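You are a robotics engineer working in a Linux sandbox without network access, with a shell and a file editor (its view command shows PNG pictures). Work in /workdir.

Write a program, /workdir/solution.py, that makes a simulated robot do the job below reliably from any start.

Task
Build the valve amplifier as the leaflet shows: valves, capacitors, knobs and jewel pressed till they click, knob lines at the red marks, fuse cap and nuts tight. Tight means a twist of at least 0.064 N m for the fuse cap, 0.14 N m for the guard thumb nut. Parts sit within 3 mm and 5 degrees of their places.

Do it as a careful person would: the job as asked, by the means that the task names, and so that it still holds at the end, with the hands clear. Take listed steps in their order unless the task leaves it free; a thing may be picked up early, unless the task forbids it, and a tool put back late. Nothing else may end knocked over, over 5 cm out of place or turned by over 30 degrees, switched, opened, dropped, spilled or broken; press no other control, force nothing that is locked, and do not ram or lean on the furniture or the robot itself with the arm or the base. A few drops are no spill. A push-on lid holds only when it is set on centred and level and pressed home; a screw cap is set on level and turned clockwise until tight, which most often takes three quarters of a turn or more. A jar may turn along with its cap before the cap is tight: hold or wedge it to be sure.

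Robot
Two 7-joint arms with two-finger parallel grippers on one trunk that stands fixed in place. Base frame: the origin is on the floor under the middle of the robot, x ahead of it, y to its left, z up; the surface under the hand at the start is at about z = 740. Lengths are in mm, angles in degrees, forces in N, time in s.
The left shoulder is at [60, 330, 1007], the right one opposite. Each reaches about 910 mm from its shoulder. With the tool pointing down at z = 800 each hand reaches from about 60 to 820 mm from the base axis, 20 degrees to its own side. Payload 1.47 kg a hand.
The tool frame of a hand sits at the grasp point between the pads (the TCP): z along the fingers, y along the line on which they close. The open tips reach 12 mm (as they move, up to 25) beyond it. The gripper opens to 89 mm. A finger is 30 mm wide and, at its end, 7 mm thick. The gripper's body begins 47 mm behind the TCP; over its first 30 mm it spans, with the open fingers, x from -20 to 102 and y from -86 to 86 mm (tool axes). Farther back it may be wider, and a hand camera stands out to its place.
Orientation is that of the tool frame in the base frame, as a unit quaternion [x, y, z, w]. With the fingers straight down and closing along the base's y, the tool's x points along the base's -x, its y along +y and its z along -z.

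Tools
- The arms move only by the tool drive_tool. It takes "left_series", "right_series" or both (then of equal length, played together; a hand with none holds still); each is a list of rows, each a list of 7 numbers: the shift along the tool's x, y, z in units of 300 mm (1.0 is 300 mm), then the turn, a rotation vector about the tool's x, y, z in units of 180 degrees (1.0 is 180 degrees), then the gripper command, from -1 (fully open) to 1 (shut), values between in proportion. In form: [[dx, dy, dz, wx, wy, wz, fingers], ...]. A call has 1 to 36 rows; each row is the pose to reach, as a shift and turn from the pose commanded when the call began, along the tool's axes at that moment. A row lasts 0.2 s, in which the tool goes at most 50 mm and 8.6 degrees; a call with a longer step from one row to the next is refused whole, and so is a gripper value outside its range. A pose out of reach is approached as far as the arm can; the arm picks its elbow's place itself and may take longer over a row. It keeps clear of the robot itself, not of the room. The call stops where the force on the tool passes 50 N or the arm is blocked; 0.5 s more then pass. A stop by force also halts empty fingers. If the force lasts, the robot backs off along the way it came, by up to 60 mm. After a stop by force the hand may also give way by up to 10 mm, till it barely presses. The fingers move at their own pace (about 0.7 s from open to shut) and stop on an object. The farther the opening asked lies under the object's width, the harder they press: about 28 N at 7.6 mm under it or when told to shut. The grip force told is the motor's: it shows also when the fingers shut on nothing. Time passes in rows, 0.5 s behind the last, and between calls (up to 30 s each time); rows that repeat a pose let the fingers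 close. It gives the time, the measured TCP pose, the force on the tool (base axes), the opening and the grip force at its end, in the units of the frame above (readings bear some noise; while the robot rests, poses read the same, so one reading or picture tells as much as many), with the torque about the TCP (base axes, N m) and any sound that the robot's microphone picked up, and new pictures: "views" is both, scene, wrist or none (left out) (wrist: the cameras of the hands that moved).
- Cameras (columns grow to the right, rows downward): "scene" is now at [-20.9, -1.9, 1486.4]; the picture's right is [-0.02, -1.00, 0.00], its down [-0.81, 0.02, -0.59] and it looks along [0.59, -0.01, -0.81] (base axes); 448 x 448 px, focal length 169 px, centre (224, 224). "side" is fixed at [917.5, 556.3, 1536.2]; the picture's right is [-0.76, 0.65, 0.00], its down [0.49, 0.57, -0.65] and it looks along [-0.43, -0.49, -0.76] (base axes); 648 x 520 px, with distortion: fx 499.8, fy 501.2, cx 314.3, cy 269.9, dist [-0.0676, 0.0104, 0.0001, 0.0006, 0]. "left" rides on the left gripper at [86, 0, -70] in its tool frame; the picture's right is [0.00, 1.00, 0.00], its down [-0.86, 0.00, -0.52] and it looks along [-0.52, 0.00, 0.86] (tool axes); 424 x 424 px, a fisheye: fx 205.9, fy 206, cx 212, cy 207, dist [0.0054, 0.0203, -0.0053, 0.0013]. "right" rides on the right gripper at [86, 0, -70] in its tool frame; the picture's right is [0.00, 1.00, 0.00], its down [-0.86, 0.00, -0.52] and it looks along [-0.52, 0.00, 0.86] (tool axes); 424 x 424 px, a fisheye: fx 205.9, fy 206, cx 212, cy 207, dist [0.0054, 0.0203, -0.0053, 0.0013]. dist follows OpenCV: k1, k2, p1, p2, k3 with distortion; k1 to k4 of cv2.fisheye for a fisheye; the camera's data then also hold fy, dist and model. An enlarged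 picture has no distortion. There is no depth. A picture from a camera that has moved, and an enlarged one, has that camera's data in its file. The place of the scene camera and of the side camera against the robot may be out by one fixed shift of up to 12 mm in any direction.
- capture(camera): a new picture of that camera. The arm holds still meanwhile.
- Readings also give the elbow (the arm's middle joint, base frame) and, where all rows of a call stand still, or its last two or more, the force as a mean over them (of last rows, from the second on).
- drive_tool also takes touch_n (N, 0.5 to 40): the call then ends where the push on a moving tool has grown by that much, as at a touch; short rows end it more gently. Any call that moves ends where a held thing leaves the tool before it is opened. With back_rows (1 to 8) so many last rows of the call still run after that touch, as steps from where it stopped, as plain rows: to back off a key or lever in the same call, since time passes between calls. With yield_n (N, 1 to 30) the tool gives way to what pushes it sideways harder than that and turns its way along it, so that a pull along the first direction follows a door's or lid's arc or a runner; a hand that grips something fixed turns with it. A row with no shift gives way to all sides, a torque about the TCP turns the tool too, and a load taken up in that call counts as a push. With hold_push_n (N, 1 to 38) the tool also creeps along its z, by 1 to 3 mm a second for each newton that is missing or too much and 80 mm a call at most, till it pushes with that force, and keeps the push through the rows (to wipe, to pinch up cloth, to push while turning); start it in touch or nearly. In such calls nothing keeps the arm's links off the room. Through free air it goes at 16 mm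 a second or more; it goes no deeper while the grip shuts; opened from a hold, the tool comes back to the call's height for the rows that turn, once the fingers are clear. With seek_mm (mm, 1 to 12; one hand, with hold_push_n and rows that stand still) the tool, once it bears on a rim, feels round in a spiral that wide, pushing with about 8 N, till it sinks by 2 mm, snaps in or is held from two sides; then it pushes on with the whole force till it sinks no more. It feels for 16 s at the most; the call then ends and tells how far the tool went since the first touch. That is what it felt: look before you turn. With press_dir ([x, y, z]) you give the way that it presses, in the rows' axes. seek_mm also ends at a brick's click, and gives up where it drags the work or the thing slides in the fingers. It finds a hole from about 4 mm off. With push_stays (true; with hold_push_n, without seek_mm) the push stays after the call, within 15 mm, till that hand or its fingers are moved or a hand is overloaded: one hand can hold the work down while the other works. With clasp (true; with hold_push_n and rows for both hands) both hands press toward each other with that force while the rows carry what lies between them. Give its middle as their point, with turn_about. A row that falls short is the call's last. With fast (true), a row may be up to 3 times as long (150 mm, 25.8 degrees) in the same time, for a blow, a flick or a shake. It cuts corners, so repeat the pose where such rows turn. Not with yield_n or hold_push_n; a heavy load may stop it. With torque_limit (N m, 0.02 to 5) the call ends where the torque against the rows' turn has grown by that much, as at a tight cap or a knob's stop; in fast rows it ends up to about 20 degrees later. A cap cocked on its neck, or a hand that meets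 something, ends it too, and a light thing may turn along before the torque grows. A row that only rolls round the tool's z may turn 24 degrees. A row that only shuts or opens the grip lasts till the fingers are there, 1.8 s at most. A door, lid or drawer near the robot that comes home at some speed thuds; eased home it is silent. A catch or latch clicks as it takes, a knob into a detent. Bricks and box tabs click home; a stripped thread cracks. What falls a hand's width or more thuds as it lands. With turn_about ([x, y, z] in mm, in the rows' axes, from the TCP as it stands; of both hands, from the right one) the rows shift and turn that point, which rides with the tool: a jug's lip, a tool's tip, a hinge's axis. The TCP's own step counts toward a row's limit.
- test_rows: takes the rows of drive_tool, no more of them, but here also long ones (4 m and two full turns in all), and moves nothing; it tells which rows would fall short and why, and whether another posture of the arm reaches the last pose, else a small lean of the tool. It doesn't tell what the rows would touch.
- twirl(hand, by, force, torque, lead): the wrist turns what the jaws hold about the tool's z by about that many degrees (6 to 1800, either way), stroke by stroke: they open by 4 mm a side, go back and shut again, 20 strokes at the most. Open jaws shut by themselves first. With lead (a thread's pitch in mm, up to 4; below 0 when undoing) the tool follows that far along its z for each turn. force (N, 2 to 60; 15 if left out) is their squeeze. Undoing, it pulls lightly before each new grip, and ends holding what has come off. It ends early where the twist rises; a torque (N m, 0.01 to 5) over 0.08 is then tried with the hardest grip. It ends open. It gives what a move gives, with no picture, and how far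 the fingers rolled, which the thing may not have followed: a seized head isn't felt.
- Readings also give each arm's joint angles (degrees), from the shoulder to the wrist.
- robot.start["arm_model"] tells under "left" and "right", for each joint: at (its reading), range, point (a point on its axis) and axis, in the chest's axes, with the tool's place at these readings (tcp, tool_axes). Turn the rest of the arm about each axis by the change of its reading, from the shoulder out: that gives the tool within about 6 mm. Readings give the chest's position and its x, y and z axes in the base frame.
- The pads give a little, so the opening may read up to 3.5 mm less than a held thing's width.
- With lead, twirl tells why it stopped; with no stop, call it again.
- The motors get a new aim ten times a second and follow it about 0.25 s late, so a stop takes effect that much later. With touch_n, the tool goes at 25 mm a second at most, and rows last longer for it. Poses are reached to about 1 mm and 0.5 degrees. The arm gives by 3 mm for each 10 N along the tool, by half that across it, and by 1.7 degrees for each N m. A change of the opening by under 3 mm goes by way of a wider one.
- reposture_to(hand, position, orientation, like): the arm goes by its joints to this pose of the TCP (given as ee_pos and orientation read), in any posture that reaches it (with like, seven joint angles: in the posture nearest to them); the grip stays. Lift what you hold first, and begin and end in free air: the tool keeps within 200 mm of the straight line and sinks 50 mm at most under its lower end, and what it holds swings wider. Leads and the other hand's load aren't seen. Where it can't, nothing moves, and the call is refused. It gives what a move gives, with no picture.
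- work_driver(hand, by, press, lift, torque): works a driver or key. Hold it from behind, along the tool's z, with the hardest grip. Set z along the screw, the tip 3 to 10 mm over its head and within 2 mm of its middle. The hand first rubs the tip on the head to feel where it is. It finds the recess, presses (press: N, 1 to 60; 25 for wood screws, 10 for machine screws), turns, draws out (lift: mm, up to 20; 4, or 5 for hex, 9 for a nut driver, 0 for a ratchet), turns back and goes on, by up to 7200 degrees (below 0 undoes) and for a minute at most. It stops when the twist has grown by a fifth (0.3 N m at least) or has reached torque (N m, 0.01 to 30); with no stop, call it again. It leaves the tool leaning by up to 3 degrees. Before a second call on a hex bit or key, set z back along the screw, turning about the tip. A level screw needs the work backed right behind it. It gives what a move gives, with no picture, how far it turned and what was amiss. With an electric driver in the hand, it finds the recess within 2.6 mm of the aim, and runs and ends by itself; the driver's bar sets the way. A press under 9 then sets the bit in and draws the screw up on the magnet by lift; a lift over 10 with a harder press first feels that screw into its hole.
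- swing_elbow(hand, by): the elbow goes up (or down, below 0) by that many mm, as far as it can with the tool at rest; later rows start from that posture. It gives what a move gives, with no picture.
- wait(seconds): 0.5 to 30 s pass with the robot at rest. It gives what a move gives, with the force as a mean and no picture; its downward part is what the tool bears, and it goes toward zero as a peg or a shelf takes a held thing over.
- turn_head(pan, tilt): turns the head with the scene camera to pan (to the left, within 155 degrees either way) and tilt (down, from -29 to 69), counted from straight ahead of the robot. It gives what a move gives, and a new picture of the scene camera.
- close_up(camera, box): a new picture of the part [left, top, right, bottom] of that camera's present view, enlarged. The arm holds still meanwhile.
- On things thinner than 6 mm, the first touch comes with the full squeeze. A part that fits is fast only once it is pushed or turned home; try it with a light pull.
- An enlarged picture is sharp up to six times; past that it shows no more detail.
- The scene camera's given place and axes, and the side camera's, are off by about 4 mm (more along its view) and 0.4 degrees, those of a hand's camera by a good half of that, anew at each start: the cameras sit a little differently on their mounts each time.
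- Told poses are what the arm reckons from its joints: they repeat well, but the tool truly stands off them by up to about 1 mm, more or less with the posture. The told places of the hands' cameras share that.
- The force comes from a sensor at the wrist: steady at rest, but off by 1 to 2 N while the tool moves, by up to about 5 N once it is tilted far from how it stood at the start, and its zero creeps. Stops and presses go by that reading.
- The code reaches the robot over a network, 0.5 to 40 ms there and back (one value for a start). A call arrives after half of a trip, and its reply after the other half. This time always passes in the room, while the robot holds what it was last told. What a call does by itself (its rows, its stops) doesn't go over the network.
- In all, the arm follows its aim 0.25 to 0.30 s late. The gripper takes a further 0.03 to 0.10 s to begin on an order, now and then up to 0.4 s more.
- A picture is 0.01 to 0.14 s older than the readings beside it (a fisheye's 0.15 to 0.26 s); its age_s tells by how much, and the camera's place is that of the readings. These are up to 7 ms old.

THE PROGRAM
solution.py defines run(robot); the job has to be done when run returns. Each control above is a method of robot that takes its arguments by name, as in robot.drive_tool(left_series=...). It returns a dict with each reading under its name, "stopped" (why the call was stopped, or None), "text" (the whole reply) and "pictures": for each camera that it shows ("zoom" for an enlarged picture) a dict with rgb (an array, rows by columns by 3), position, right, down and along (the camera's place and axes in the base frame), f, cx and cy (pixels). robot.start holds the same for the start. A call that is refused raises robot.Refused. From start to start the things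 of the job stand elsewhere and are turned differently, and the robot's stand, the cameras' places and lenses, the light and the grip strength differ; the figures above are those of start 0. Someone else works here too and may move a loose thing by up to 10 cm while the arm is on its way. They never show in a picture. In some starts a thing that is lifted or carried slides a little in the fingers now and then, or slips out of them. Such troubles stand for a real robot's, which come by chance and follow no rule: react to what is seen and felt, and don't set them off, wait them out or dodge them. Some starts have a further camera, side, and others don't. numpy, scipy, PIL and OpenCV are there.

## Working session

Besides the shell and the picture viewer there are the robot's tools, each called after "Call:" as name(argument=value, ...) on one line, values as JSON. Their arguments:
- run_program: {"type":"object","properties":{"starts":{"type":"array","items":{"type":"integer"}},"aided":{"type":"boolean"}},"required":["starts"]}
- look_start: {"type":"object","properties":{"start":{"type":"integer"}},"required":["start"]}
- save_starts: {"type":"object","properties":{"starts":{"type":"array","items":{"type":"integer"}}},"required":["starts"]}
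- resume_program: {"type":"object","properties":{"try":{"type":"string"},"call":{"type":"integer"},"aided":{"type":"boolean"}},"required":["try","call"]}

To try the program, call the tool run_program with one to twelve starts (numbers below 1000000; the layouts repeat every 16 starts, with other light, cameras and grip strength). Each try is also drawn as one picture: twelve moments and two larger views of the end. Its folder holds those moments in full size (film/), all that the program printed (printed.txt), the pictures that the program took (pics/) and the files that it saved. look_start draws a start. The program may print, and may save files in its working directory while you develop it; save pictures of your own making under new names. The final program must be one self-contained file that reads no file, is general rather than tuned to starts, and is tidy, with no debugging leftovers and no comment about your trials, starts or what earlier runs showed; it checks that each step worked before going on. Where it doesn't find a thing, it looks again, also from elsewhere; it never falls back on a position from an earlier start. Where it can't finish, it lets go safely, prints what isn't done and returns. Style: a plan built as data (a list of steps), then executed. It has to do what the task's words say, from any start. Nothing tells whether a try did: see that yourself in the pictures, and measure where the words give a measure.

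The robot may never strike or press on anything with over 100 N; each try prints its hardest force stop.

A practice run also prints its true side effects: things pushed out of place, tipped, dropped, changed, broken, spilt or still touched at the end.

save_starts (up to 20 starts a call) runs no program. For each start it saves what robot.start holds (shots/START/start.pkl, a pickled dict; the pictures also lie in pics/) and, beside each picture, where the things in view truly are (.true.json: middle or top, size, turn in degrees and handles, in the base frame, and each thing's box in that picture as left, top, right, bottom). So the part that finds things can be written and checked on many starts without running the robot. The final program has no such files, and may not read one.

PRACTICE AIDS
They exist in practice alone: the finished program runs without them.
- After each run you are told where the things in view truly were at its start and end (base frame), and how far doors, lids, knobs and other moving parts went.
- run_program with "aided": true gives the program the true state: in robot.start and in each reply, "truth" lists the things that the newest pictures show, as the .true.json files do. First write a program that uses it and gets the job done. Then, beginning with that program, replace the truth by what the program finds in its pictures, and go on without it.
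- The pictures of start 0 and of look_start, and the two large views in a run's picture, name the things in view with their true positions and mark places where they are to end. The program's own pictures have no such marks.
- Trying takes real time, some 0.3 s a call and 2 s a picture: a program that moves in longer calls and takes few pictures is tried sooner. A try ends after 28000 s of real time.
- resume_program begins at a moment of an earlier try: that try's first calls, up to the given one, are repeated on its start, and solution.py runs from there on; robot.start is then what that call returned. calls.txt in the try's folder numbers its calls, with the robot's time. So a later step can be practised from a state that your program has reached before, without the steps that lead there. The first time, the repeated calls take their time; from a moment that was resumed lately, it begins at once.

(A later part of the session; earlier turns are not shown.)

```bash
cd /workdir && cat src/a_geometry.py src/b_hand.py
```

```text
"""Builds the valve amplifier of the leaflet, part by part.

Lengths are in mm, angles in degrees, forces in N. Poses are 4 x 4 matrices in the base frame.
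A part's own frame has its origin in the middle of its foot and z along its axis.
"""
import copy
import re
from contextlib import suppress
from dataclasses import dataclass
from functools import cache
from itertools import product

import cv2
import numpy as np
from scipy.linalg import block_diag
from scipy.spatial.transform import Rotation

TABLE = 740.0
UP = np.array([0.0, 0.0, 1.0])


class Trouble(Exception):
    """A step did not work, and may be tried anew."""


class Defeat(Exception):
    """The job cannot be finished."""


# ---------------------------------------------------------------- geometry

def wrap(angle):
    return (angle + 180.0) % 360.0 - 180.0


def unit(v):
    v = np.asarray(v, float)
    return v / np.maximum(np.linalg.norm(v, axis=-1, keepdims=True), 1e-9)


def span(a, b):
    """The distance between points as seen from above."""
    return np.linalg.norm(np.subtract(a, b)[..., :2], axis=-1)


def bearing(v):
    return np.degrees(np.arctan2(v[1], v[0]))


def heading(angle):
    a = np.radians(angle)
    return np.stack([np.cos(a), np.sin(a), np.zeros_like(a, float)], -1)


def shift(x=0.0, y=0.0, z=0.0):
    pose = np.eye(4)
    pose[:3, 3] = x, y, z
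    return pose


def turn(x=0.0, y=0.0, z=0.0):
    """The turn by this rotation vector."""
    pose = np.eye(4)
    pose[:3, :3] = cv2.Rodrigues(np.radians([x, y, z]))[0]
    return pose


def turn_of(pose):
    return Rotation.from_matrix(pose[:3, :3]).as_rotvec(degrees=True)


def inverse(pose):
    return np.linalg.inv(pose)


def angle_between(a, b):
    return np.linalg.norm(turn_of(inverse(a) @ b))


def apply(pose, points):
    return np.asarray(points, float) @ pose[:3, :3].T + pose[:3, 3]


def standing(x, y, z, yaw=0.0):
    return shift(x, y, z) @ turn(z=yaw)


def yaw_of(pose):
    """The bearing of a pose's x axis, also when it leans about its y axis."""
    y = pose[:3, 1]
    return bearing(np.cross(y, UP if pose[2, 2] > 0 else -UP))


def tilt_of(pose):
    return np.degrees(np.arccos(np.clip(pose[2, 2], -1, 1)))


def corners(box):
    return np.array(list(product(box[0:2], box[2:4], box[4:6])), float)


def downward(place, yaw, lean=0.0):
    """A tool pose with the camera toward yaw and the fingers leant that way from straight down."""
    return shift(*place) @ turn(z=yaw) @ turn(x=180) @ turn(y=lean)


# ---------------------------------------------------------------- hands

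OPEN = 89.0
CLEAR = TABLE + 200
CAMERA_MOUNT = shift(86, 0, -70) @ turn(y=-31.15) @ turn(z=90)
FISHEYE_F, FISHEYE_CENTRE, FISHEYE_K = 205.9, (212.0, 207.0), (0.0054, 0.0203, -0.0053, 0.0013)


def tip_reach(width):
    """How far the finger tips stand beyond the TCP at this opening."""
    return np.sqrt(55.0 ** 2 - (width / 2 - 9) ** 2) - 29.9


def gripper_boxes(width):
    """Fingers, knuckles, body and camera as boxes (x0, x1, y0, y1, z0, z1) in the tool frame."""
    tip, inner = tip_reach(width), width / 2
    finger = [(16, inner, inner + 7, tip - 10, tip), (16, inner, inner + 14, tip - 46, tip - 10),
              (14, inner, inner + 25, tip - 56, tip - 46), (10, inner, inner + 40, tip - 66, tip - 56),
              (8, inner, min(inner + 51, 86), tip - 95, tip - 66)]
    boxes = [(-x, x, *sorted((s * y0, s * y1)), z0, z1) for x, y0, y1, z0, z1 in finger for s in (-1, 1)]
    return boxes + [(-23, 23, -52, 52, -80, -47), (-37, 37, -52, 52, -153, -80), (-60, -30, -22, 22, -120, -84),
                    (74, 110, -13, 13, -100, -66), (37, 80, -6, 6, -130, -90), (-45, 45, -45, 45, -200, -153)]


@cache
def gripper_corners(width):
    return np.concatenate([corners(box) for box in gripper_boxes(width)])


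def camera_at(eye, yaw, lean):
    """The tool pose that puts the camera here."""
    pose = downward((0, 0, 0), yaw, lean)
    return shift(*(eye - apply(pose, CAMERA_MOUNT[:3, 3]))) @ pose


class Hand:
    """One arm with its gripper and camera. load is the part it holds, and grip that part's pose in the tool frame."""

    def __init__(self, robot, readings, side):
        self.robot, self.readings, self.side = robot, readings, side
        self.sign = 1 if side == 'left' else -1
        self.shoulder = np.array(robot.start['arm_model'][side]['point'][0]) + robot.start['chest position']
        self.camera = CAMERA_MOUNT.copy()
        self.opening = OPEN
        self.load = self.grip = None
        self.sounds = []

    def read(self, name):
        return np.array(self.readings[f'{self.side}_{name}'], float)

    @property
    def pose(self):
        pose = shift(*self.read('ee_pos'))
        pose[:3, :3] = Rotation.from_quat(self.read('orientation')).as_matrix()
        return pose

    @property
    def width(self):
        return float(self.read('grip_width'))

    @property
    def force(self):
        return self.read('contact_force')

    @property
    def clicked(self):
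        """Whether a part has clicked home, and not come off again, since the sounds were cleared."""
        heard = [word for line in self.sounds for word in re.findall('snap|pop', line)]
        return heard[-1:] == ['snap']

    @property
    def dropped(self):
        return bool(self.load) and self.width < 0.5 * self.load.kind.shape.size[1]

    @property
    def held(self):
        """The pose of the load."""
        return self.pose @ self.grip

    def call(self, control, **arguments):
        reply = getattr(self.robot, control)(**arguments)
        self.readings.update(reply)
        self.sounds += [line for line in reply['text'].splitlines() if line.startswith('heard')]
        log_call(self, control, arguments, reply)
        if self.dropped:
            raise Trouble(f'the {self.load.kind.name} slipped out of the fingers')
        return reply

    def wrist(self, pose):
        """Where the wrist's centre lies at this tool pose."""
        axis = pose[:3, 2]
        flange = pose[:3, 3] - 247 * axis
        out = flange - self.shoulder
        return flange - 76 * unit(out - axis * (out @ axis))

    def spare_reach(self, pose):
        return 648.5 - np.linalg.norm(self.wrist(pose) - self.shoulder)

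    def roll(self, pose):
        """About what the last joint reads at this tool pose, counted counterclockwise from above."""
        axis = pose[:3, 2]
        out = pose[:3, 3] - 247 * axis - self.wrist(pose)
        return np.degrees(np.arctan2(-np.cross(out, pose[:3, 0]) @ axis, out @ pose[:3, 0]))

    def drive(self, steps, **options):
        """Plays poses given in the tool's frame. Tells why it stopped, if it did."""
        fingers = float(1 - 2 * np.clip(self.opening, 0, OPEN) / OPEN)
        rows = [[*(step[:3, 3] / 300).tolist(), *(turn_of(step) / 180).tolist(), fingers] for step in steps]
        return self.call('drive_tool', **{self.side + '_series': rows}, **options)['stopped']

    def move(self, goal, step=40.0, rest=0, **options):
        """Goes along a straight line. Tells why it stopped, if it did."""
        way = inverse(self.pose) @ goal
        count = int(max(np.linalg.norm(way[:3, 3]) / step, np.linalg.norm(turn_of(way)) / 7.5)) + 1
        count = min(count, 36 - rest)
        steps = [shift(*way[:3, 3] * k / count) @ turn(*turn_of(way) * k / count) for k in range(1, count + 1)]
        return self.drive(steps + [way] * rest, **options)

    def go(self, goal, step=40.0, rest=0, **options):
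        """Goes along a straight line through free air."""
        if self.move(goal, step, rest, **options) and np.linalg.norm((goal - self.pose)[:3, 3]) > 3:
            raise Trouble(f'the {self.side} hand was stopped on its way')

    def nudge(self, way, step=10.0, rest=0, **options):
        """Shifts the tool's aim by this much in the base frame, also while the tool bears on something."""
        return self.move(shift(*way) @ self.pose, step, rest, **options)

    def spin(self, angle, step, rest=0, **options):
        """Rolls the tool clockwise round its axis, by less than half a turn. Tells why it stopped, if it did."""
        count = int(abs(angle) / step) + 1
        return self.drive([turn(z=angle * min(k / count, 1)) for k in range(1, count + rest + 1)], **options)

    def set_opening(self, opening):
        self.opening = opening
        self.drive([np.eye(4)] * 2)

    def drawn_in(self, pose):
        """This pose, shifted toward the shoulder till the arm reaches it."""
        inward = heading(bearing(self.shoulder - pose[:3, 3]))
        poses = (shift(*inward * k) @ pose for k in range(0, 400, 3))
        return next((near for near in poses if self.spare_reach(near) > 8), pose)

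    def headroom(self, pose):
        """How far this pose is to be lifted for the gripper and its load to pass over all that is on the table."""
        lowest = apply(pose, gripper_corners(20))[:, 2].min()
        if self.load:
            lowest = min(lowest, apply(pose @ self.grip, self.load.kind.shape.surface())[:, 2].min())
        return max(CLEAR - lowest, 0)

    def above(self, pose):
        return self.drawn_in(shift(z=self.headroom(pose)) @ pose)

    def rise(self):
        """Goes straight up, or as nearly so as the arm's reach allows."""
        pose = self.pose
        if (lift := self.headroom(pose)) > 8:
            heights = np.linspace(0, lift, int(lift / 25) + 2)[1:]
            self.drive([inverse(pose) @ self.drawn_in(shift(z=z) @ pose) for z in heights])

    def reposture(self, goal):
        """Goes to a pose by the joints, with the elbow up. Tells whether the arm found a way there."""
        swing = -self.sign * bearing(self.wrist(goal) - self.shoulder)
        try:
            self.call('reposture_to', hand=self.side, position=goal[:3, 3].tolist(),
                      orientation=Rotation.from_matrix(goal[:3, :3]).as_quat().tolist(),
                      like=[float(swing), 0, 0, 100, 0, 90, float(self.sign * self.roll(goal))])
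        except self.robot.Refused:
            log('REFUSED', goal[:3, 3])
            return False
        return True

    def travel(self, goal):
        """Goes to the place above a pose, by way of the height where nothing is in the way."""
        goal = self.above(goal)
        self.rise()
        way = inverse(self.pose) @ goal
        far = np.linalg.norm(way[:3, 3]) > 120 or np.linalg.norm(turn_of(way)) > 35
        if (far or abs(self.roll(goal) - self.roll(self.pose)) > 90) and not self.reposture(goal):
            self.go(self.above(downward(self.pose[:3, 3], yaw_of(self.pose))))
            self.reposture(self.above(downward(goal[:3, 3], yaw_of(goal))))
        self.go(goal, rest=1)

    def picture(self, middle, radius):
        """An enlarged picture of the ball of this radius round a point."""
        pose = self.pose
        ray = apply(inverse(pose @ self.camera), middle)
        off_axis = np.arccos(ray[2] / np.linalg.norm(ray))
        bent = off_axis * (1 + sum(k * off_axis ** (2 * n + 2) for n, k in enumerate(FISHEYE_K)))
        half = np.clip(FISHEYE_F * np.arctan(radius / np.linalg.norm(ray)), 35, 150)
        centre = np.clip(FISHEYE_CENTRE + FISHEYE_F * bent * unit(ray[:2]), half, 424 - half)
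        reply = self.robot.close_up(camera=self.side, box=[round(v) for v in (*(centre - half), *(centre + half))])
        log_picture(self, reply, pose)
        return View(self, reply['pictures']['zoom'], pose, self.width)
```

```bash
cd /workdir && cat src/c_view.py src/d_shapes.py src/e_things.py
```

```text
# ---------------------------------------------------------------- pictures

BRIGHT, DARK = (0.33, 0.34, 0.33), (-0.5, -0.35, -0.15)
BLUE, YELLOW, RED = (-0.7, 0.0, 0.7), (0.6, 0.4, -1.0), (1.0, -0.7, -0.3)


def sample(image, pixels):
    if not pixels.size:
        return np.zeros(pixels.shape[:-1] + image.shape[2:])
    flat = pixels.reshape(-1, pixels.shape[-2], 2).astype(np.float32)
    found = cv2.remap(image, flat, None, cv2.INTER_LINEAR, borderMode=cv2.BORDER_REPLICATE)
    return found.reshape(pixels.shape[:-1] + image.shape[2:])


class View:
    """An enlarged picture of a hand's camera. Colours are logarithms, so that shade only adds a constant."""

    def __init__(self, hand, picture, tool, width):
        axes = np.array([picture['right'], picture['down'], picture['along']]).T
        self.hand, self.tool = hand, tool.copy()
        self.tool[:3, :3] = Rotation.from_matrix(axes @ CAMERA_MOUNT[:3, :3].T).as_matrix()
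        self.f, self.centre = picture['f'], np.array([picture['cx'], picture['cy']]) - 0.5
        self.colours = cv2.GaussianBlur(np.log(picture['rgb'].astype(np.float32) + 10), (0, 0), 0.8)
        self.clear = np.pad(np.ones(np.subtract(self.colours.shape[:2], 4), np.float32), 2)
        self.tones = {}
        for box in gripper_boxes(width)[:6]:
            self.hide(apply(self.tool, corners(box)))

    @property
    def camera(self):
        return self.tool @ self.hand.camera

    def copy(self):
        """The same picture, in which things can be hidden without hiding them in this one."""
        twin = copy.copy(self)
        twin.clear = self.clear.copy()
        return twin

    def project(self, points):
        camera = self.camera
        rays = (points - camera[:3, 3]) @ camera[:3, :3]
        return self.centre + self.f * rays[..., :2] / np.maximum(rays[..., 2:], 1.0)

    def hide(self, points):
        """Leaves out the part of the picture that a convex thing covers."""
        pixels = np.clip(self.project(points), -5000, 5000).astype(np.int32)
        cv2.fillConvexPoly(self.clear, cv2.convexHull(pixels), 0.0)

    def shows(self, pixels):
        return sample(self.clear, pixels) > 0.99

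    def toned(self, tone):
        if tone not in self.tones:
            self.tones[tone] = self.colours @ np.float32(tone)
        return self.tones[tone]


def slopes(image, blur, shade=0.0):
    """The direction in which the image falls off, of nearly unit length at clear edges, less this share of shade."""
    smooth = cv2.GaussianBlur(image, (0, 0), blur) - shade * cv2.GaussianBlur(image, (0, 0), 2 * blur)
    fall = -np.dstack([cv2.Sobel(smooth, -1, 1, 0), cv2.Sobel(smooth, -1, 0, 1)]) / 8
    return fall / np.sqrt((fall ** 2).sum(2, keepdims=True) + (0.03 / blur) ** 2)


# ---------------------------------------------------------------- shapes

def edge(points, along, outward, sign, shown=UP, hidden=0.0):
    """Rows of: point, direction, outward, a face that must be in sight, one that must not, and a sign.

    The sign is 1 where the shape's tone is stronger inside the edge, -1 where it is weaker, 0 if unknown.
    """
    return np.stack(np.broadcast_arrays(points, along, outward, shown, hidden, float(sign)), 1)


def ring(x, y, z, radius, sign, count=20, arc=(0, 360)):
    outward = heading(np.linspace(*arc, count, endpoint=False))
    return edge((x, y, z) + radius * outward, np.cross(UP, outward), outward, sign)


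def stroke(start, end, outward, sign, count=10, **faces):
    points = np.linspace(start, end, count + 2)[1:-1]
    return edge(points, unit(np.subtract(end, start)), unit(outward), sign, **faces)


def polygon(points, z, sign, count):
    """The sides of a level polygon whose corners run counterclockwise."""
    points = np.array([(*point, z) for point in points], float)
    return np.concatenate([stroke(a, b, np.cross(b - a, UP), sign, count)
                           for a, b in zip(points, np.roll(points, -1, 0))])


def rectangle(x, y, z, half_x, half_y, sign, count):
    return polygon([(x - half_x, y - half_y), (x + half_x, y - half_y), (x + half_x, y + half_y),
                    (x - half_x, y + half_y)], z, sign, count)


def block(size, count):
    """The outline of a box that stands on the origin."""
    half, found = np.array(size) / 2, []
    for shown, hidden in product(np.concatenate([np.eye(3), -np.eye(3)]), repeat=2):
        along = np.cross(shown, hidden)
        if along.any():
            middle = (shown + hidden + UP) * half
            found.append(stroke(middle - along * half, middle + along * half, shown + hidden, 1,
                                int(count * abs(along @ half) / half.max()), shown=shown, hidden=hidden))
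    return np.concatenate(found)


def box_points(size, step=6):
    """Points on the faces of a box that stands on the origin."""
    half = np.array(size) / 2
    points = np.array(list(product(*(np.linspace(-h, h, int(2 * h / step) + 2) for h in half))))
    return points[(abs(points) == half).any(1)] + half * UP


def cylinder_points(radius, height):
    around = radius * heading(np.arange(0, 360, 20))
    return np.concatenate([around + z * UP for z in np.linspace(0, height, int(height / 6) + 2)] + [[height * UP]])


@dataclass(eq=False)
class Flat:
    """A shape with fixed edges."""
    tone: tuple
    size: tuple
    lines: np.ndarray

    def edges(self, eye):
        return self.lines

    def surface(self):
        return box_points(self.size)


@dataclass(eq=False)
class Round:
    """Cylinders (radius, from, to) on top of each other, topped by rings (radius, sign) or a dome of some radius."""
    tone: tuple
    sections: tuple
    rings: tuple = ()
    dome: float = 0.0
    sign: int = 1

    @property
    def size(self):
        return 2 * self.sections[0][0], 2 * self.sections[0][0], self.sections[-1][2] + self.dome

    def surface(self):
        return cylinder_points(self.size[0] / 2, self.size[2])

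    def edges(self, eye):
        (foot, low, _), (head, _, top) = self.sections[0], self.sections[-1]
        around = heading(np.arange(0, 360, 12))
        along = np.cross(UP, around)
        found = [ring(0, 0, top, radius, sign) for radius, sign in self.rings]
        for radius, start, end in self.sections:
            grazing = np.degrees(np.arccos(radius / max(np.hypot(*eye[:2]), radius)))
            for outward in heading(bearing(eye) + np.array([-grazing, grazing])) if grazing > 30 else ():
                found.append(stroke(radius * outward + start * UP, radius * outward + end * UP, outward, self.sign,
                                    int((end - start) / 6) + 3, shown=unit(eye - end * UP)))
            if end < top:
                found.append(edge(radius * around + end * UP, along, UP, self.sign, around - 0.3 * unit(eye)))
        for radius, z, face in ((foot, low, -UP), (head, top, UP))[:1 if self.dome else 2]:
            for shown, hidden in ((face, around), (around, face)):
                found.append(edge(radius * around + z * UP, along, around + face, self.sign, shown, hidden))
        if self.dome:
            sight, sine = unit(eye - top * UP), self.dome / np.linalg.norm(eye - top * UP)
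            across = unit(np.cross(sight, UP + 1e-3))
            normals = sine * sight + np.sqrt(1 - sine ** 2) * around @ [across, np.cross(sight, across), sight]
            normals = normals[normals[:, 2] > 0]
            along = unit(np.cross(sight, normals))
            found.append(edge(top * UP + self.dome * normals, along, normals, self.sign, sight))
        return np.concatenate(found)


def edges_seen(shape, pose, view):
    """Points of a shape's edges that face the camera, the way across each as seen from there, and their signs."""
    eye = apply(inverse(pose), view.camera[:3, 3])
    points, along, outward, shown, hidden, signs = shape.edges(eye).transpose(1, 0, 2)
    sight = eye - points
    across = unit(np.cross(sight, along))
    across *= np.sign((across * outward).sum(1, keepdims=True))
    keep = ((shown * sight).sum(1) > 0) & ((hidden * sight).sum(1) <= 0)
    return apply(pose, points[keep]), across[keep] @ pose[:3, :3].T, signs[keep, 0]


def match_edges(shape, pose, view, window):
    """For each edge point in the picture: where it is, the way across, how far off the edge is, and how clear."""
    points, across, signs = edges_seen(shape, pose, view)
    keep = view.shows(view.project(points))
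    points, across, signs = points[keep], across[keep], signs[keep]
    if not len(points):
        return points, across, signs, signs, signs
    pixel = np.linalg.norm(points - view.camera[:3, 3], axis=1) / view.f
    step = np.maximum(window / 12, pixel / 4)
    stops = np.arange(-16, 17)
    profile = sample(view.toned(shape.tone), view.project(points[:, None] + (step[:, None] * stops)[..., None]
                                                          * across[:, None]))
    drop = profile[:, :-4] - profile[:, 4:]
    drop = np.where(signs[:, None] == 0, abs(drop), drop * signs[:, None])
    rows, peak = np.arange(len(drop)), 1 + (drop * (1 - 0.5 * (stops[2:-2] / 14) ** 2))[:, 1:-1].argmax(1)
    before, at, after = (drop[rows, peak + k] for k in (-1, 0, 1))
    fine = np.clip((before - after) / np.minimum(2 * (before - 2 * at + after), -1e-6), -1, 1)
    clear = np.clip(at / np.minimum(4 * step / pixel, 3) / 0.03 - 0.2, 0, 1) * (abs(peak - 14) < 13)
    return points, across, (peak - 14 + fine) * step, clear, pixel


def fit(shape, pose, views, spread, windows, frame=np.eye(4), hands=()):
    """Moves a pose till the shape's edges lie on those in the pictures.

    spread tells how far it may shift and turn along the frame's axes. The cameras of these hands are corrected too.
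    """
    pivot = apply(pose, UP * shape.size[2] / 2)
    jitter = 6 + 6 * len(hands)
    spread = np.array([*spread, *(3, 3, 3, 0.3, 0.3, 0.3) * len(hands), *(0.3,) * 3 * len(views)]) + 1e-4
    axes = block_diag(frame[:3, :3], frame[:3, :3], np.eye(len(spread) - 6))
    stiffness = axes / spread ** 2 @ axes.T
    state, first, mounts = np.zeros(len(spread)), pose, [hand.camera for hand in hands]
    for window in windows:
        rows, offsets, weights = [np.zeros((0, len(state)))], [[]], [[]]
        for n, view in enumerate(views):
            own = slice(jitter + 3 * n, jitter + 3 * n + 3)
            points, across, offset, clear, pixel = match_edges(shape, shift(*state[own]) @ pose, view, window)
            row = np.zeros((len(points), len(state)))
            row[:, :3] = row[:, own] = across
            row[:, 3:6] = np.radians(np.cross(points - pivot - state[:3], across))
            if view.hand in hands:
                camera, k = view.camera, 6 + 6 * hands.index(view.hand)
                row[:, k:k + 3] = -across @ camera[:3, :3]
                row[:, k + 3:k + 6] = -np.radians(np.cross(points - camera[:3, 3], across)) @ camera[:3, :3]
            rows.append(row)
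            offsets.append(offset)
            weights.append(clear / np.maximum(window / 2, pixel) ** 2)
        rows, offsets, weights = map(np.concatenate, (rows, offsets, weights))
        change = np.zeros(len(state))
        for _ in range(5):
            trust = weights / (1 + 6 * weights * (offsets - rows @ change) ** 2)
            change = np.linalg.solve(rows.T @ (rows * trust[:, None]) + stiffness,
                                     rows.T @ (trust * offsets) - stiffness @ state)
        state += change
        pose = shift(*(pivot + state[:3])) @ turn(*state[3:6]) @ shift(*-pivot) @ first
        for k, (hand, mount) in enumerate(zip(hands, mounts), 1):
            hand.camera = mount @ shift(*state[6 * k:6 * k + 3]) @ turn(*state[6 * k + 3:6 * k + 6])
    return pose


def support(shape, pose, views):
    """The share of a shape's edges that the pictures bear out."""
    found = [match_edges(shape, pose, view, 2.0)[2:] for view in views]
    offset, clear, pixel = (np.concatenate(column) for column in zip(*found))
    return float((clear * np.exp(-(offset / (0.6 + 0.5 * pixel)) ** 2)).sum() / (len(clear) + 10))


# ---------------------------------------------------------------- the amplifier and its parts

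DECK = 49.0
TRAY_FLOOR, TRAY_RIM, TRAY_NESTS, PLATE_RAILS = 6.0, 10.0, 14.0, 15.0
SLOT_PITCH = 150 / 7


def chassis_lines():
    lines = [rectangle(0, 60, 93.6, 32.4, 25.4, 0, 10), ring(100, -70, 68.6, 7, -1, 12),
             ring(100, -70, 69, 3.9, -1, 8), ring(-100, -70, 55.4, 3.85, 1, 8)]
    for s in (-1, 1):
        lines += [ring(78 * s, 60, 58.5, 14.1, -1), ring(78 * s, 60, 59.2, 5.7, 0, 10),
                  ring(112 * s, -12, 150.7, 2, 0, 8), ring(35 * s, -70, 62.3, 2.25, 0, 8),
                  polygon([(35 * s - 3.5, -49), (35 * s, -55.5), (35 * s + 3.5, -49)], 50, -1, 4),
                  stroke((129.8 * s, -90, DECK), (129.8 * s, 90, DECK), (s, 0, 0), 1, 30),
                  stroke((-125, 94.9 * s, 48.6), (125, 94.9 * s, 48.6), (0, s, 0), 0, 20)]
        for x, outer, inner in ((22, 17.35, 14.5), (64, 13.85, 11.0)):
            lines += [ring(x * s, -12, 58, outer, 1, 20, (-70, 250)), ring(x * s, -12, 58, inner, -1, 20, (-70, 250))]
    return np.concatenate(lines)


def plate_lines():
    slots = [rectangle(x, 0, 4, 3, 16, 1, 3) for x in SLOT_PITCH * np.arange(-3.5, 4)]
    return np.concatenate([block((254, 54, 4), 30), ring(-112, 0, 4, 3.8, 1, 12), ring(112, 0, 4, 3.8, 1, 12), *slots])


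def stripe(start, end, width, shown):
    """The two long edges of a mark that lies in a part's plane y = 0."""
    return np.concatenate([stroke(np.add(start, side * width / 2), np.add(end, side * width / 2), side, 1, 5,
                                  shown=shown) for side in np.array([(0, 1, 0), (0, -1, 0)])])


def valve_key(radius):
    return Flat(YELLOW, (0, 0, 0), stripe((radius + 0.5, 0, 5), (radius + 4, 0, 5), 2.6, (1, 0, 0.15)))


def chassis_points():
    stubs = [(s * x, y, radius, top) for s in (-1, 1) for x, y, radius, top in (
        (78, 60, 14, 59), (22, -12, 17.5, 58), (64, -12, 14, 58), (35, -70, 3, 62.4), (112, -12, 3, 150.7))]
    stubs += [(100, -70, 7, 69), (-100, -70, 4, 55.4)]
    return np.concatenate([box_points((280, 190, DECK + 1), 8), apply(shift(0, 60, DECK), box_points((66, 52, 45))),
                           *(cylinder_points(radius, top - DECK) + (x, y, DECK) for x, y, radius, top in stubs)])


@dataclass(eq=False)
class Kind:
    """A kind of part. tips is how high above its foot the finger tips take it. Its mark lies toward its x axis."""
    name: str
    shape: object
    tips: float
    mark: object = None
    plug: object = None
    glass: object = None

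    @property
    def round(self):
        return isinstance(self.shape, Round)

    @property
    def tall(self):
        """Whether it falls over easily."""
        return self.shape.size[2] > 1.5 * self.shape.size[0]


CHASSIS = Flat(BRIGHT, (280, 190, DECK), chassis_lines())
CHASSIS_POINTS = chassis_points()
TRAYS = [Flat(BLUE, (x, y, TRAY_RIM), block((x, y, TRAY_RIM), 40)) for x, y in ((280, 240), (230, 230))]

CAPACITOR = Kind('capacitor', Round(BLUE, ((12.4, 9.2, 55),), ((9.1, -1),)), 15,
                 plug=Round(BRIGHT, ((4.5, 0, 8),), sign=0))
COVER = Kind('transformer cover', Flat(RED, (72, 58, 50), block((71.4, 57.4, 49.6), 12)), 22)
LARGE_VALVE = Kind('large valve', Round(DARK, ((14, 0.2, 20), (13.5, 20, 59.5)), dome=14.1), 22, valve_key(14),
                   glass=Round(BLUE, ((13.5, 20, 59.5),), dome=14.1))
SMALL_VALVE = Kind('small valve', Round(DARK, ((10.3, 0.2, 46),), dome=10.6), 21, valve_key(10.5),
                   glass=Round(BLUE, ((10, 20, 46),), dome=10.6))
FUSE = Kind('fuse', Round(BRIGHT, ((3, 0, 32),), ((3, 1),), sign=0), 22)
FUSE_CAP = Kind('fuse cap', Round(DARK, ((10.5, 0.6, 21.9),)), 8)
JEWEL = Kind('jewel', Round(RED, ((8, 0.6, 13.7),)), 5)
KNOB = Kind('knob', Round(DARK, ((13, 0.6, 17.8),)), 6,
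            Flat(BRIGHT, (0, 0, 0), stripe((2, 0, 18), (12, 0, 18), 1.6, UP)))
SLEEVE = Kind('sleeve', Round(BRIGHT, ((8, 0.4, 84.9),), ((7.8, 1), (3.6, -1)), sign=0), 50)
PLATE = Kind('guard plate', Flat(DARK, (254, 54, 4), plate_lines()), -3)
NUT = Kind('thumb nut', Round(YELLOW, ((9.9, 5, 14),), ((3.4, -1),)), 5)
KINDS = [PLATE, COVER, CAPACITOR, KNOB, FUSE_CAP, JEWEL, NUT, SLEEVE, LARGE_VALVE, SMALL_VALVE, FUSE]


@dataclass
class Step:
    """One part to fit. seat is where its foot ends in the chassis' frame, entry how far over that it meets its seat.

    facings are the bearings allowed to its x axis, and push is the most that it is pressed with.
    A valve is rocked by some degrees, so that its key finds the slot and the slot's walls turn it to the middle.
    A part may have to click, or to be turned till it takes a twist (N m).
    """
    kind: Kind
    seat: tuple
    entry: float
    facings: tuple = tuple(range(0, 360, 15))
    push: float = 4.5
    rock: float = 0.0
    click: bool = False
    twist: float = 0.0


PLAN = [
    Step(CAPACITOR, (-78, 60, 50), 9, push=22, click=True),
    Step(CAPACITOR, (78, 60, 50), 9, push=22, click=True),
    Step(COVER, (0, 60, DECK), 45, (0, 180)),
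    Step(SMALL_VALVE, (-64, -12, DECK), 9, (-90,), push=16, rock=6, click=True),
    Step(LARGE_VALVE, (-22, -12, DECK), 9, (-90,), push=16, rock=4.5, click=True),
    Step(LARGE_VALVE, (22, -12, DECK), 9, (-90,), push=16, rock=4.5, click=True),
    Step(SMALL_VALVE, (64, -12, DECK), 9, (-90,), push=16, rock=6, click=True),
    Step(FUSE, (100, -70, DECK), 20),
    Step(FUSE_CAP, (100, -70, 63), 18, twist=0.064),
    Step(JEWEL, (-100, -70, DECK), 6.5, push=22, click=True),
    Step(KNOB, (-35, -70, 52), 10.5, (90,), push=22, click=True),
    Step(KNOB, (35, -70, 52), 10.5, (90,), push=22, click=True),
    Step(SLEEVE, (-112, -12, DECK), 102),
    Step(SLEEVE, (112, -12, DECK), 102),
    Step(PLATE, (0, -12, 134), 17, (0, 180), push=2),
    Step(NUT, (-112, -12, 138), 13, twist=0.14),
    Step(NUT, (112, -12, 138), 13, twist=0.14),
]
```

```bash
cd /workdir && cat src/f_search.py src/g_bench.py
```

```text
# ---------------------------------------------------------------- searching the pictures

CELL = 3.0
GRID = np.dstack(np.broadcast_arrays(np.arange(180, 1100, CELL)[:, None], np.arange(-720, 720, CELL), TABLE))


def cell_of(point):
    cells = np.clip(np.rint((point - GRID[0, 0])[..., :2] / CELL), 0, np.subtract(GRID.shape[:2], 1)).astype(int)
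    return cells[..., 0], cells[..., 1]


def lying(shape, middle, direction):
    """The pose of a round part on its side, the top toward this bearing."""
    return standing(*middle, direction) @ turn(y=90) @ shift(z=-shape.size[2] / 2)


def from_above(view, image, height):
    """An image of this view laid on a level plane over the table, and where it shows that plane."""
    pixels = view.project(GRID + height * UP)
    return sample(image, pixels), view.shows(pixels)


def search_flat(shape, views, floor, count=3):
    """The likeliest poses of a shape with a flat top, by its edges on that top."""
    height, field, seen = shape.size[2], 0.0, 1.0
    for view in views:
        image, shown = from_above(view, cv2.GaussianBlur(view.toned(shape.tone), (0, 0), 1.5), floor + height)
        field, seen = field + slopes(image, 0.8) * shown[..., None], seen + shown
    field = np.float32(field / seen[..., None])
    points, _, outward, shown, _, signs = shape.lines.transpose(1, 0, 2)
    keep = (shown[:, 2] > 0) & (abs(points[:, 2] - height) < 12)
    half, found = int(np.hypot(*shape.size[:2]) / 2 / CELL) + 2, []
    for yaw in range(0, 360, 3):
        kernel = np.zeros((2 * half + 1, 2 * half + 1, 2), np.float32)
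        cells = np.rint(apply(turn(z=yaw), points[keep])[:, :2] / CELL).astype(int) + half
        np.add.at(kernel, tuple(cells.T), apply(turn(z=yaw), outward * signs)[keep, 1::-1])
        scores = cv2.matchTemplate(field, kernel, cv2.TM_CCORR)
        best = np.unravel_index(scores.argmax(), scores.shape)
        found.append((scores[best], standing(*GRID[half:, half:][best][:2], TABLE + floor, yaw)))
    poses = []
    for _, pose in sorted(found, key=lambda entry: -entry[0]):
        if all(np.linalg.norm(pose[:3, 3] - other[:3, 3]) > 15 or pose[:3, 0] @ other[:3, 0] < 0.9 for other in poses):
            poses.append(pose)
    return poses[:count]


def disc(radius):
    across = 2 * round(radius / CELL) + 1
    return cv2.getStructuringElement(cv2.MORPH_ELLIPSE, (across, across))


def beyond(pose, size, points):
    """How far points lie outside the footprint of a box."""
    return (abs(apply(inverse(pose), points)[..., :2]) - np.array(size[:2]) / 2).max(-1)


def within(pose, size, margin=0.0, points=GRID):
    return beyond(pose, size, points) < margin


def bare_table(views):
    """Where some view shows the wood, which has the warmer half of the colours."""
    bare = np.zeros(GRID.shape[:2], bool)
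    for hand in {view.hand for view in views}:
        laid = [from_above(view, view.colours, 0.0) for view in views if view.hand is hand]
        colours = np.concatenate([image[shown] for image, shown in laid])
        warmth = colours[:, 0] - colours[:, 2]
        wood = np.median(colours[warmth >= np.median(warmth)], 0)
        for image, shown in laid:
            red, green, blue = np.moveaxis(image - wood, 2, 0)
            bare |= shown & (abs(red - blue) < 0.15) & (abs(red - green) < 0.07) & (abs(green + 0.1) < 0.6)
    return bare


def standing_out(tone, views, height, radius):
    """By how much this tone changes round each place at this height, in the view where it changes least."""
    least = np.full(GRID.shape[:2], np.inf)
    for view in views:
        across = 2 * round(radius * view.f / (view.camera[2, 3] - TABLE - height)) + 1
        contrast = cv2.morphologyEx(view.toned(tone), cv2.MORPH_GRADIENT, np.ones((across, across)))
        contrast, shown = from_above(view, contrast, height)
        least[shown] = np.minimum(least, contrast)[shown]
    return np.where(np.isfinite(least), least, 0.0)


def agreement(shape, pose, shifts, views, fields):
    """How well the pictures' edges agree with the shape's, for each of these shifts of the pose."""
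    total, count = np.zeros(len(shifts)), 25.0
    for view in views:
        points, across, signs = edges_seen(shape, pose, view)
        points, across, signs = points[signs != 0], across[signs != 0], signs[signs != 0]
        ways = unit(view.project(points + across) - view.project(points)) * signs[:, None]
        pixels = view.project(shifts[:, None] + points)
        shown = view.shows(pixels)
        total += ((sample(fields[view], pixels) * ways).sum(2) * shown).sum(1)
        count = count + shown.sum(1)
    return total / count


def search_round(shape, views, floors, allowed, count, on_side=False):
    """The likeliest poses of a round part, upright or on its side."""
    radius, height = shape.size[0] / 2, shape.size[2]
    fields = {view: slopes(view.toned(shape.tone), 1.5 * view.f / (view.camera[2, 3] - TABLE), 0.9) for view in views}
    attitudes = [lying(shape, radius * UP, direction) for direction in range(0, 360, 15)] if on_side else [shift()]
    probe = radius if on_side else height - shape.dome
    level = floors.max() - TRAY_FLOOR / 2
    cells = allowed & (standing_out(shape.tone, views, level + probe, radius + 3) > 0.2)
    places = GRID[cells] + floors[cells][:, None] * UP
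    _, patches = np.unique(places[:, :2] // 45, axis=0, return_inverse=True)
    found = []
    for patch in np.unique(patches):
        group = places[patches == patch]
        middle = group.mean(0)
        near = [view for view in views if view.shows(view.project(group + probe * UP)).any()]
        for attitude in attitudes:
            scores = agreement(shape, shift(*middle) @ attitude, group - middle, near, fields)
            found += [(scores[k], shift(*group[k]) @ attitude) for k in np.argsort(-scores)[:1 if on_side else 20]]
    best = []
    for score, pose in sorted(found, key=lambda entry: -entry[0]):
        if score < 0.07 or len(best) == count:
            break
        if all(abs(apply(pose - other, [0 * UP, height * UP])).max() > 7 for other in best):
            best.append(pose)
    return best
# ---------------------------------------------------------------- what is where

@dataclass(eq=False)
class Part:
    kind: Kind
    pose: np.ndarray
    seated: bool = False

    @property
    def middle(self):
        return apply(self.pose, UP * self.kind.shape.size[2] / 2)

    @property
    def upright(self):
        return tilt_of(self.pose) < 30

    @property
    def lying(self):
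        return 30 <= tilt_of(self.pose) < 150

    def points(self):
        return apply(self.pose, self.kind.shape.surface())

    def footprint(self, margin):
        x, y, z = self.kind.shape.size
        if self.lying:
            return within(standing(*self.middle, bearing(self.pose[:3, 2])), (z, x), margin)
        return span(GRID, self.middle) < x / 2 + margin if self.kind.round else within(self.pose, (x, y), margin)

    def refit(self, views, windows, least):
        """Tells how well these pictures bear the part out, and corrects its pose if that is more than the least.

        A lying part may point either way, and the plate looks much the same some slots along.
        Both may also rest with one end on something.
        """
        shape, free = self.kind.shape, self.lying or not self.kind.round
        poses = [self.pose]
        if self.lying and self.kind.tall:
            poses.append(self.pose @ shift(z=shape.sections[0][1] + shape.size[2]) @ turn(y=180))
        poses = [fit(shape, pose, views, (5, 5, 0.15, 0, 0, 8 * free), windows) for pose in poses]
        if self.kind is PLATE:
            poses = [poses[0] @ shift(x=slots * SLOT_PITCH) for slots in range(-4, 5)]
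        ends = [shape] + [self.kind.plug] * bool(self.kind.plug)
        pose = max(poses, key=lambda pose: sum(support(end, pose, views) for end in ends))
        found = support(shape, pose, views)
        if len(views) > 1 and found < 0.6 and (self.kind is PLATE or self.lying):
            propped = fit(shape, pose, views, (8, 8, 10, 10, 10, 8), np.geomspace(3 + max(shape.size) / 12, 2, 10))
            if (rival := support(shape, propped, views) - 0.1) > found:
                found, pose = rival, propped
        if found > least:
            self.pose = pose
        return found

    def find_mark(self, views):
        """Turns the pose till its mark lies on that in the pictures. Tells whether one of them shows it clearly."""
        angles = np.arange(-180, 180, 2)
        scores = np.array([[support(self.kind.mark, self.pose @ turn(z=angle), [view]) for view in views]
                           for angle in angles])
        total = scores.sum(1)
        off = wrap(angles - angles[total.argmax()])
        weights = np.maximum(total - total.max() / 2, 0) * (abs(off) < 15) + 1e-9
        if (best := scores.max(initial=0)) > 0.15:
            self.pose = self.pose @ turn(z=angles[total.argmax()] + np.average(off, weights=weights))
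        return best > 0.33


def best_flat(shape, views, floor):
    poses = [fit(shape, pose, views, (9, 9, 0, 0, 0, 3), (8, 6, 4, 3, 2)) for pose in search_flat(shape, views, floor)]
    return max(poses, key=lambda pose: support(shape, pose, views))


class Bench:
    """The chassis, the trays, the parts, and the clutter round them.

    misses holds the parts that were not there for the fingers, each with the tool pose that tried to take it.
    stale tells that something is no longer where it was seen, and upset that something may have fallen.
    """

    def __init__(self, chassis):
        self.chassis, self.trays, self.clutter = chassis, [], None
        self.parts, self.misses, self.stale, self.upset = [], [], True, False

    def update(self, views):
        """Finds the trays, the clutter and the loose parts in pictures of the whole table.

        The clearest parts are taken first, and the upright before the lying.
        """
        self.trays = [best_flat(shape, views, 0) for shape in TRAYS]
        self.parts = [part for part in self.parts if part.seated or part.refit(views, (3, 2), 0.4) > 0.4]
        bare, deck = bare_table(views), [view.copy() for view in views if self.upset]
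        for view, part in product(deck, self.parts):
            view.hide(part.points())
        for kind in (PLATE, COVER):
            self.find(kind, views, 0.25, deck=deck)
        self.clutter = self.unknown(bare)
        for view in views:
            view.hide(apply(self.chassis, corners((-135, 135, -92, 92, 30, DECK))))
        for kind in KINDS:
            self.find(kind, views, 0.45, margin=12)
        for least, kind in product((0.36, 0.25), KINDS):
            self.find(kind, views, least, on_side=True, deck=deck)
        self.clutter, self.stale = self.unknown(bare), False

    def unknown(self, bare):
        """The large patches that are neither bare table nor a known thing."""
        known = within(self.chassis, CHASSIS.size, 12) | (self.floors(12) > 0) | self.taken(20)
        patches = cv2.morphologyEx(np.uint8(~(bare | known)), cv2.MORPH_CLOSE, disc(21))
        _, labels, sizes, _ = cv2.connectedComponentsWithStats(cv2.morphologyEx(patches, cv2.MORPH_OPEN, disc(18)))
        return (labels > 0) & (sizes[labels, cv2.CC_STAT_AREA] * CELL ** 2 > 8000) & ~known

    def missing(self, kind):
        return sum(step.kind is kind for step in PLAN) - sum(part.kind is kind for part in self.parts)

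    def loose(self, kind):
        return [part for part in self.parts if part.kind is kind and not part.seated]

    def lose(self, part):
        """Forgets a part that is not where it was taken to be."""
        self.parts.remove(part)
        self.stale = self.upset = True

    def missed(self, part):
        """The tool poses that failed to take a part of this kind at this place."""
        return [tool for old, tool in self.misses if old.kind is part.kind and span(old.middle, part.middle) < 15]

    def move_chassis(self, pose):
        for part in self.parts:
            if part.seated:
                part.pose = pose @ inverse(self.chassis) @ part.pose
        self.chassis = pose

    def floors(self, margin=0.0):
        """The height over the table of what a part would stand on."""
        return TRAY_FLOOR * np.any([within(pose, shape.size, margin) for shape, pose in zip(TRAYS, self.trays)], 0)

    def floor_under(self, point):
        return TABLE + self.floors()[cell_of(point)]

    def taken(self, margin):
        return np.any([part.footprint(margin) for part in self.parts] + [np.zeros(GRID.shape[:2], bool)], 0)

    def candidates(self, kind, views, margin, on_side):
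        """Poses in which the pictures may show a part of this kind, away from the clutter and from the known parts."""
        shape = kind.shape
        if kind is PLATE:
            return [pose for floor in (PLATE_RAILS, TRAY_FLOOR, 0) for pose in search_flat(shape, views, floor, 2)]
        if not kind.round:
            return [shift(z=self.floor_under(pose[:3, 3]) - pose[2, 3]) @ pose
                    for pose in search_flat(shape, views, TRAY_FLOOR / 2)]
        allowed = ~(self.taken(3) | within(self.chassis, CHASSIS.size, 5))
        allowed &= (cv2.dilate(np.uint8(self.clutter), disc(margin)) == 0) | (self.floors() > 0)
        poses = search_round(shape, views, self.floors(), allowed, 16)
        if on_side and (kind.tall or self.upset):
            for outline, region in (shape, self.floors(-8) > 0), (kind.glass or shape, self.floors(8) == 0):
                poses += search_round(outline, views, self.floors(), allowed & region, 8, on_side=True)
        return poses

    def candidates_on_deck(self, kind, views):
        """Poses in which the pictures may show a part of this kind that has fallen on the chassis."""
        if not kind.round:
            return [pose for pose in search_flat(kind.shape, views, DECK)
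                    if within(self.chassis, CHASSIS.size, 0, pose[:3, 3])]
        allowed = within(self.chassis, CHASSIS.size) & ~self.taken(3)
        return [pose for on_side in (False, True)
                for pose in search_round(kind.shape, views, DECK * allowed, allowed, 8, on_side)]

    def doubt(self, part):
        """What speaks against a part being there: that the fingers missed it, or that it is far from the work."""
        work = zip([CHASSIS, *TRAYS], [self.chassis, *self.trays])
        gap = min(beyond(pose, shape.size, part.middle) for shape, pose in work)
        return 0.08 * len(self.missed(part)) + max(gap - 150, 0) / 1000

    def find(self, kind, views, least, margin=0, on_side=False, deck=()):
        """Adds the missing parts of a kind that have this support. deck holds the pictures to search the deck in."""
        if not self.missing(kind):
            return
        found = [(Part(kind, pose), views) for pose in self.candidates(kind, views, margin, on_side)]
        found += [(Part(kind, pose), deck) for pose in self.candidates_on_deck(kind, deck)] if deck else []
        scored = [(part.refit(seen, (6, 4, 3, 2)[kind.round:], least) - self.doubt(part), part, seen)
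                  for part, seen in found]
        log('cands', kind.name, least, *[f'{s:.2f}{p.middle.round().astype(int)}{tilt_of(p.pose):.0f}' for s, p, _ in sorted(scored, key=lambda e: -e[0])[:4]])
        for score, part, seen in sorted(scored, key=lambda entry: -entry[0]):
            if score > least and self.missing(kind) and not self.taken(2)[cell_of(part.middle)]:
                if kind.mark and part.upright:
                    part.find_mark([view for view in seen if view.shows(view.project(part.middle[None]))[0]])
                self.parts.append(part)
                log('found', kind.name, round(score, 2), part.middle, 'up' if part.upright else 'lying', round(tilt_of(part.pose)))

    def clutter_points(self):
        """The clutter, taken to rise away from the robot as the leaflet does."""
        depth = np.zeros(GRID.shape[:2])
        for row, cells in enumerate(self.clutter & np.maximum.accumulate(~self.clutter)):
            depth[row] = (depth[row - 1] + CELL) * cells
        points = GRID + np.minimum(10 + 1.8 * depth, 280)[..., None] * UP
        return points[::2, ::2][depth[::2, ::2] > 0]

    def obstacles(self, *without):
        """Points on all things but these parts."""
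        points = [apply(self.chassis, CHASSIS_POINTS), self.clutter_points()]
        for shape, pose in zip(TRAYS, self.trays):
            shell = box_points(shape.size, 4)
            points += [apply(pose, shell[~within(np.eye(4), shape.size, -1, shell)]),
                       apply(pose, box_points((*shape.size[:2], TRAY_FLOOR), 12))]
        return np.concatenate(points + [part.points() for part in self.parts if part not in without])

    def free(self, cleared=False):
        """How far each place on the table is from anything outside the cleared places."""
        empty = ~(self.clutter | self.taken(0) | (self.floors() > 0) | within(self.chassis, CHASSIS.size)) | cleared
        return CELL * cv2.distanceTransform(np.pad(np.uint8(empty), 1), cv2.DIST_L2, 5)[1:-1, 1:-1]

    def seat(self, step, facing=0.0):
        return self.chassis @ standing(*step.seat, facing)
```

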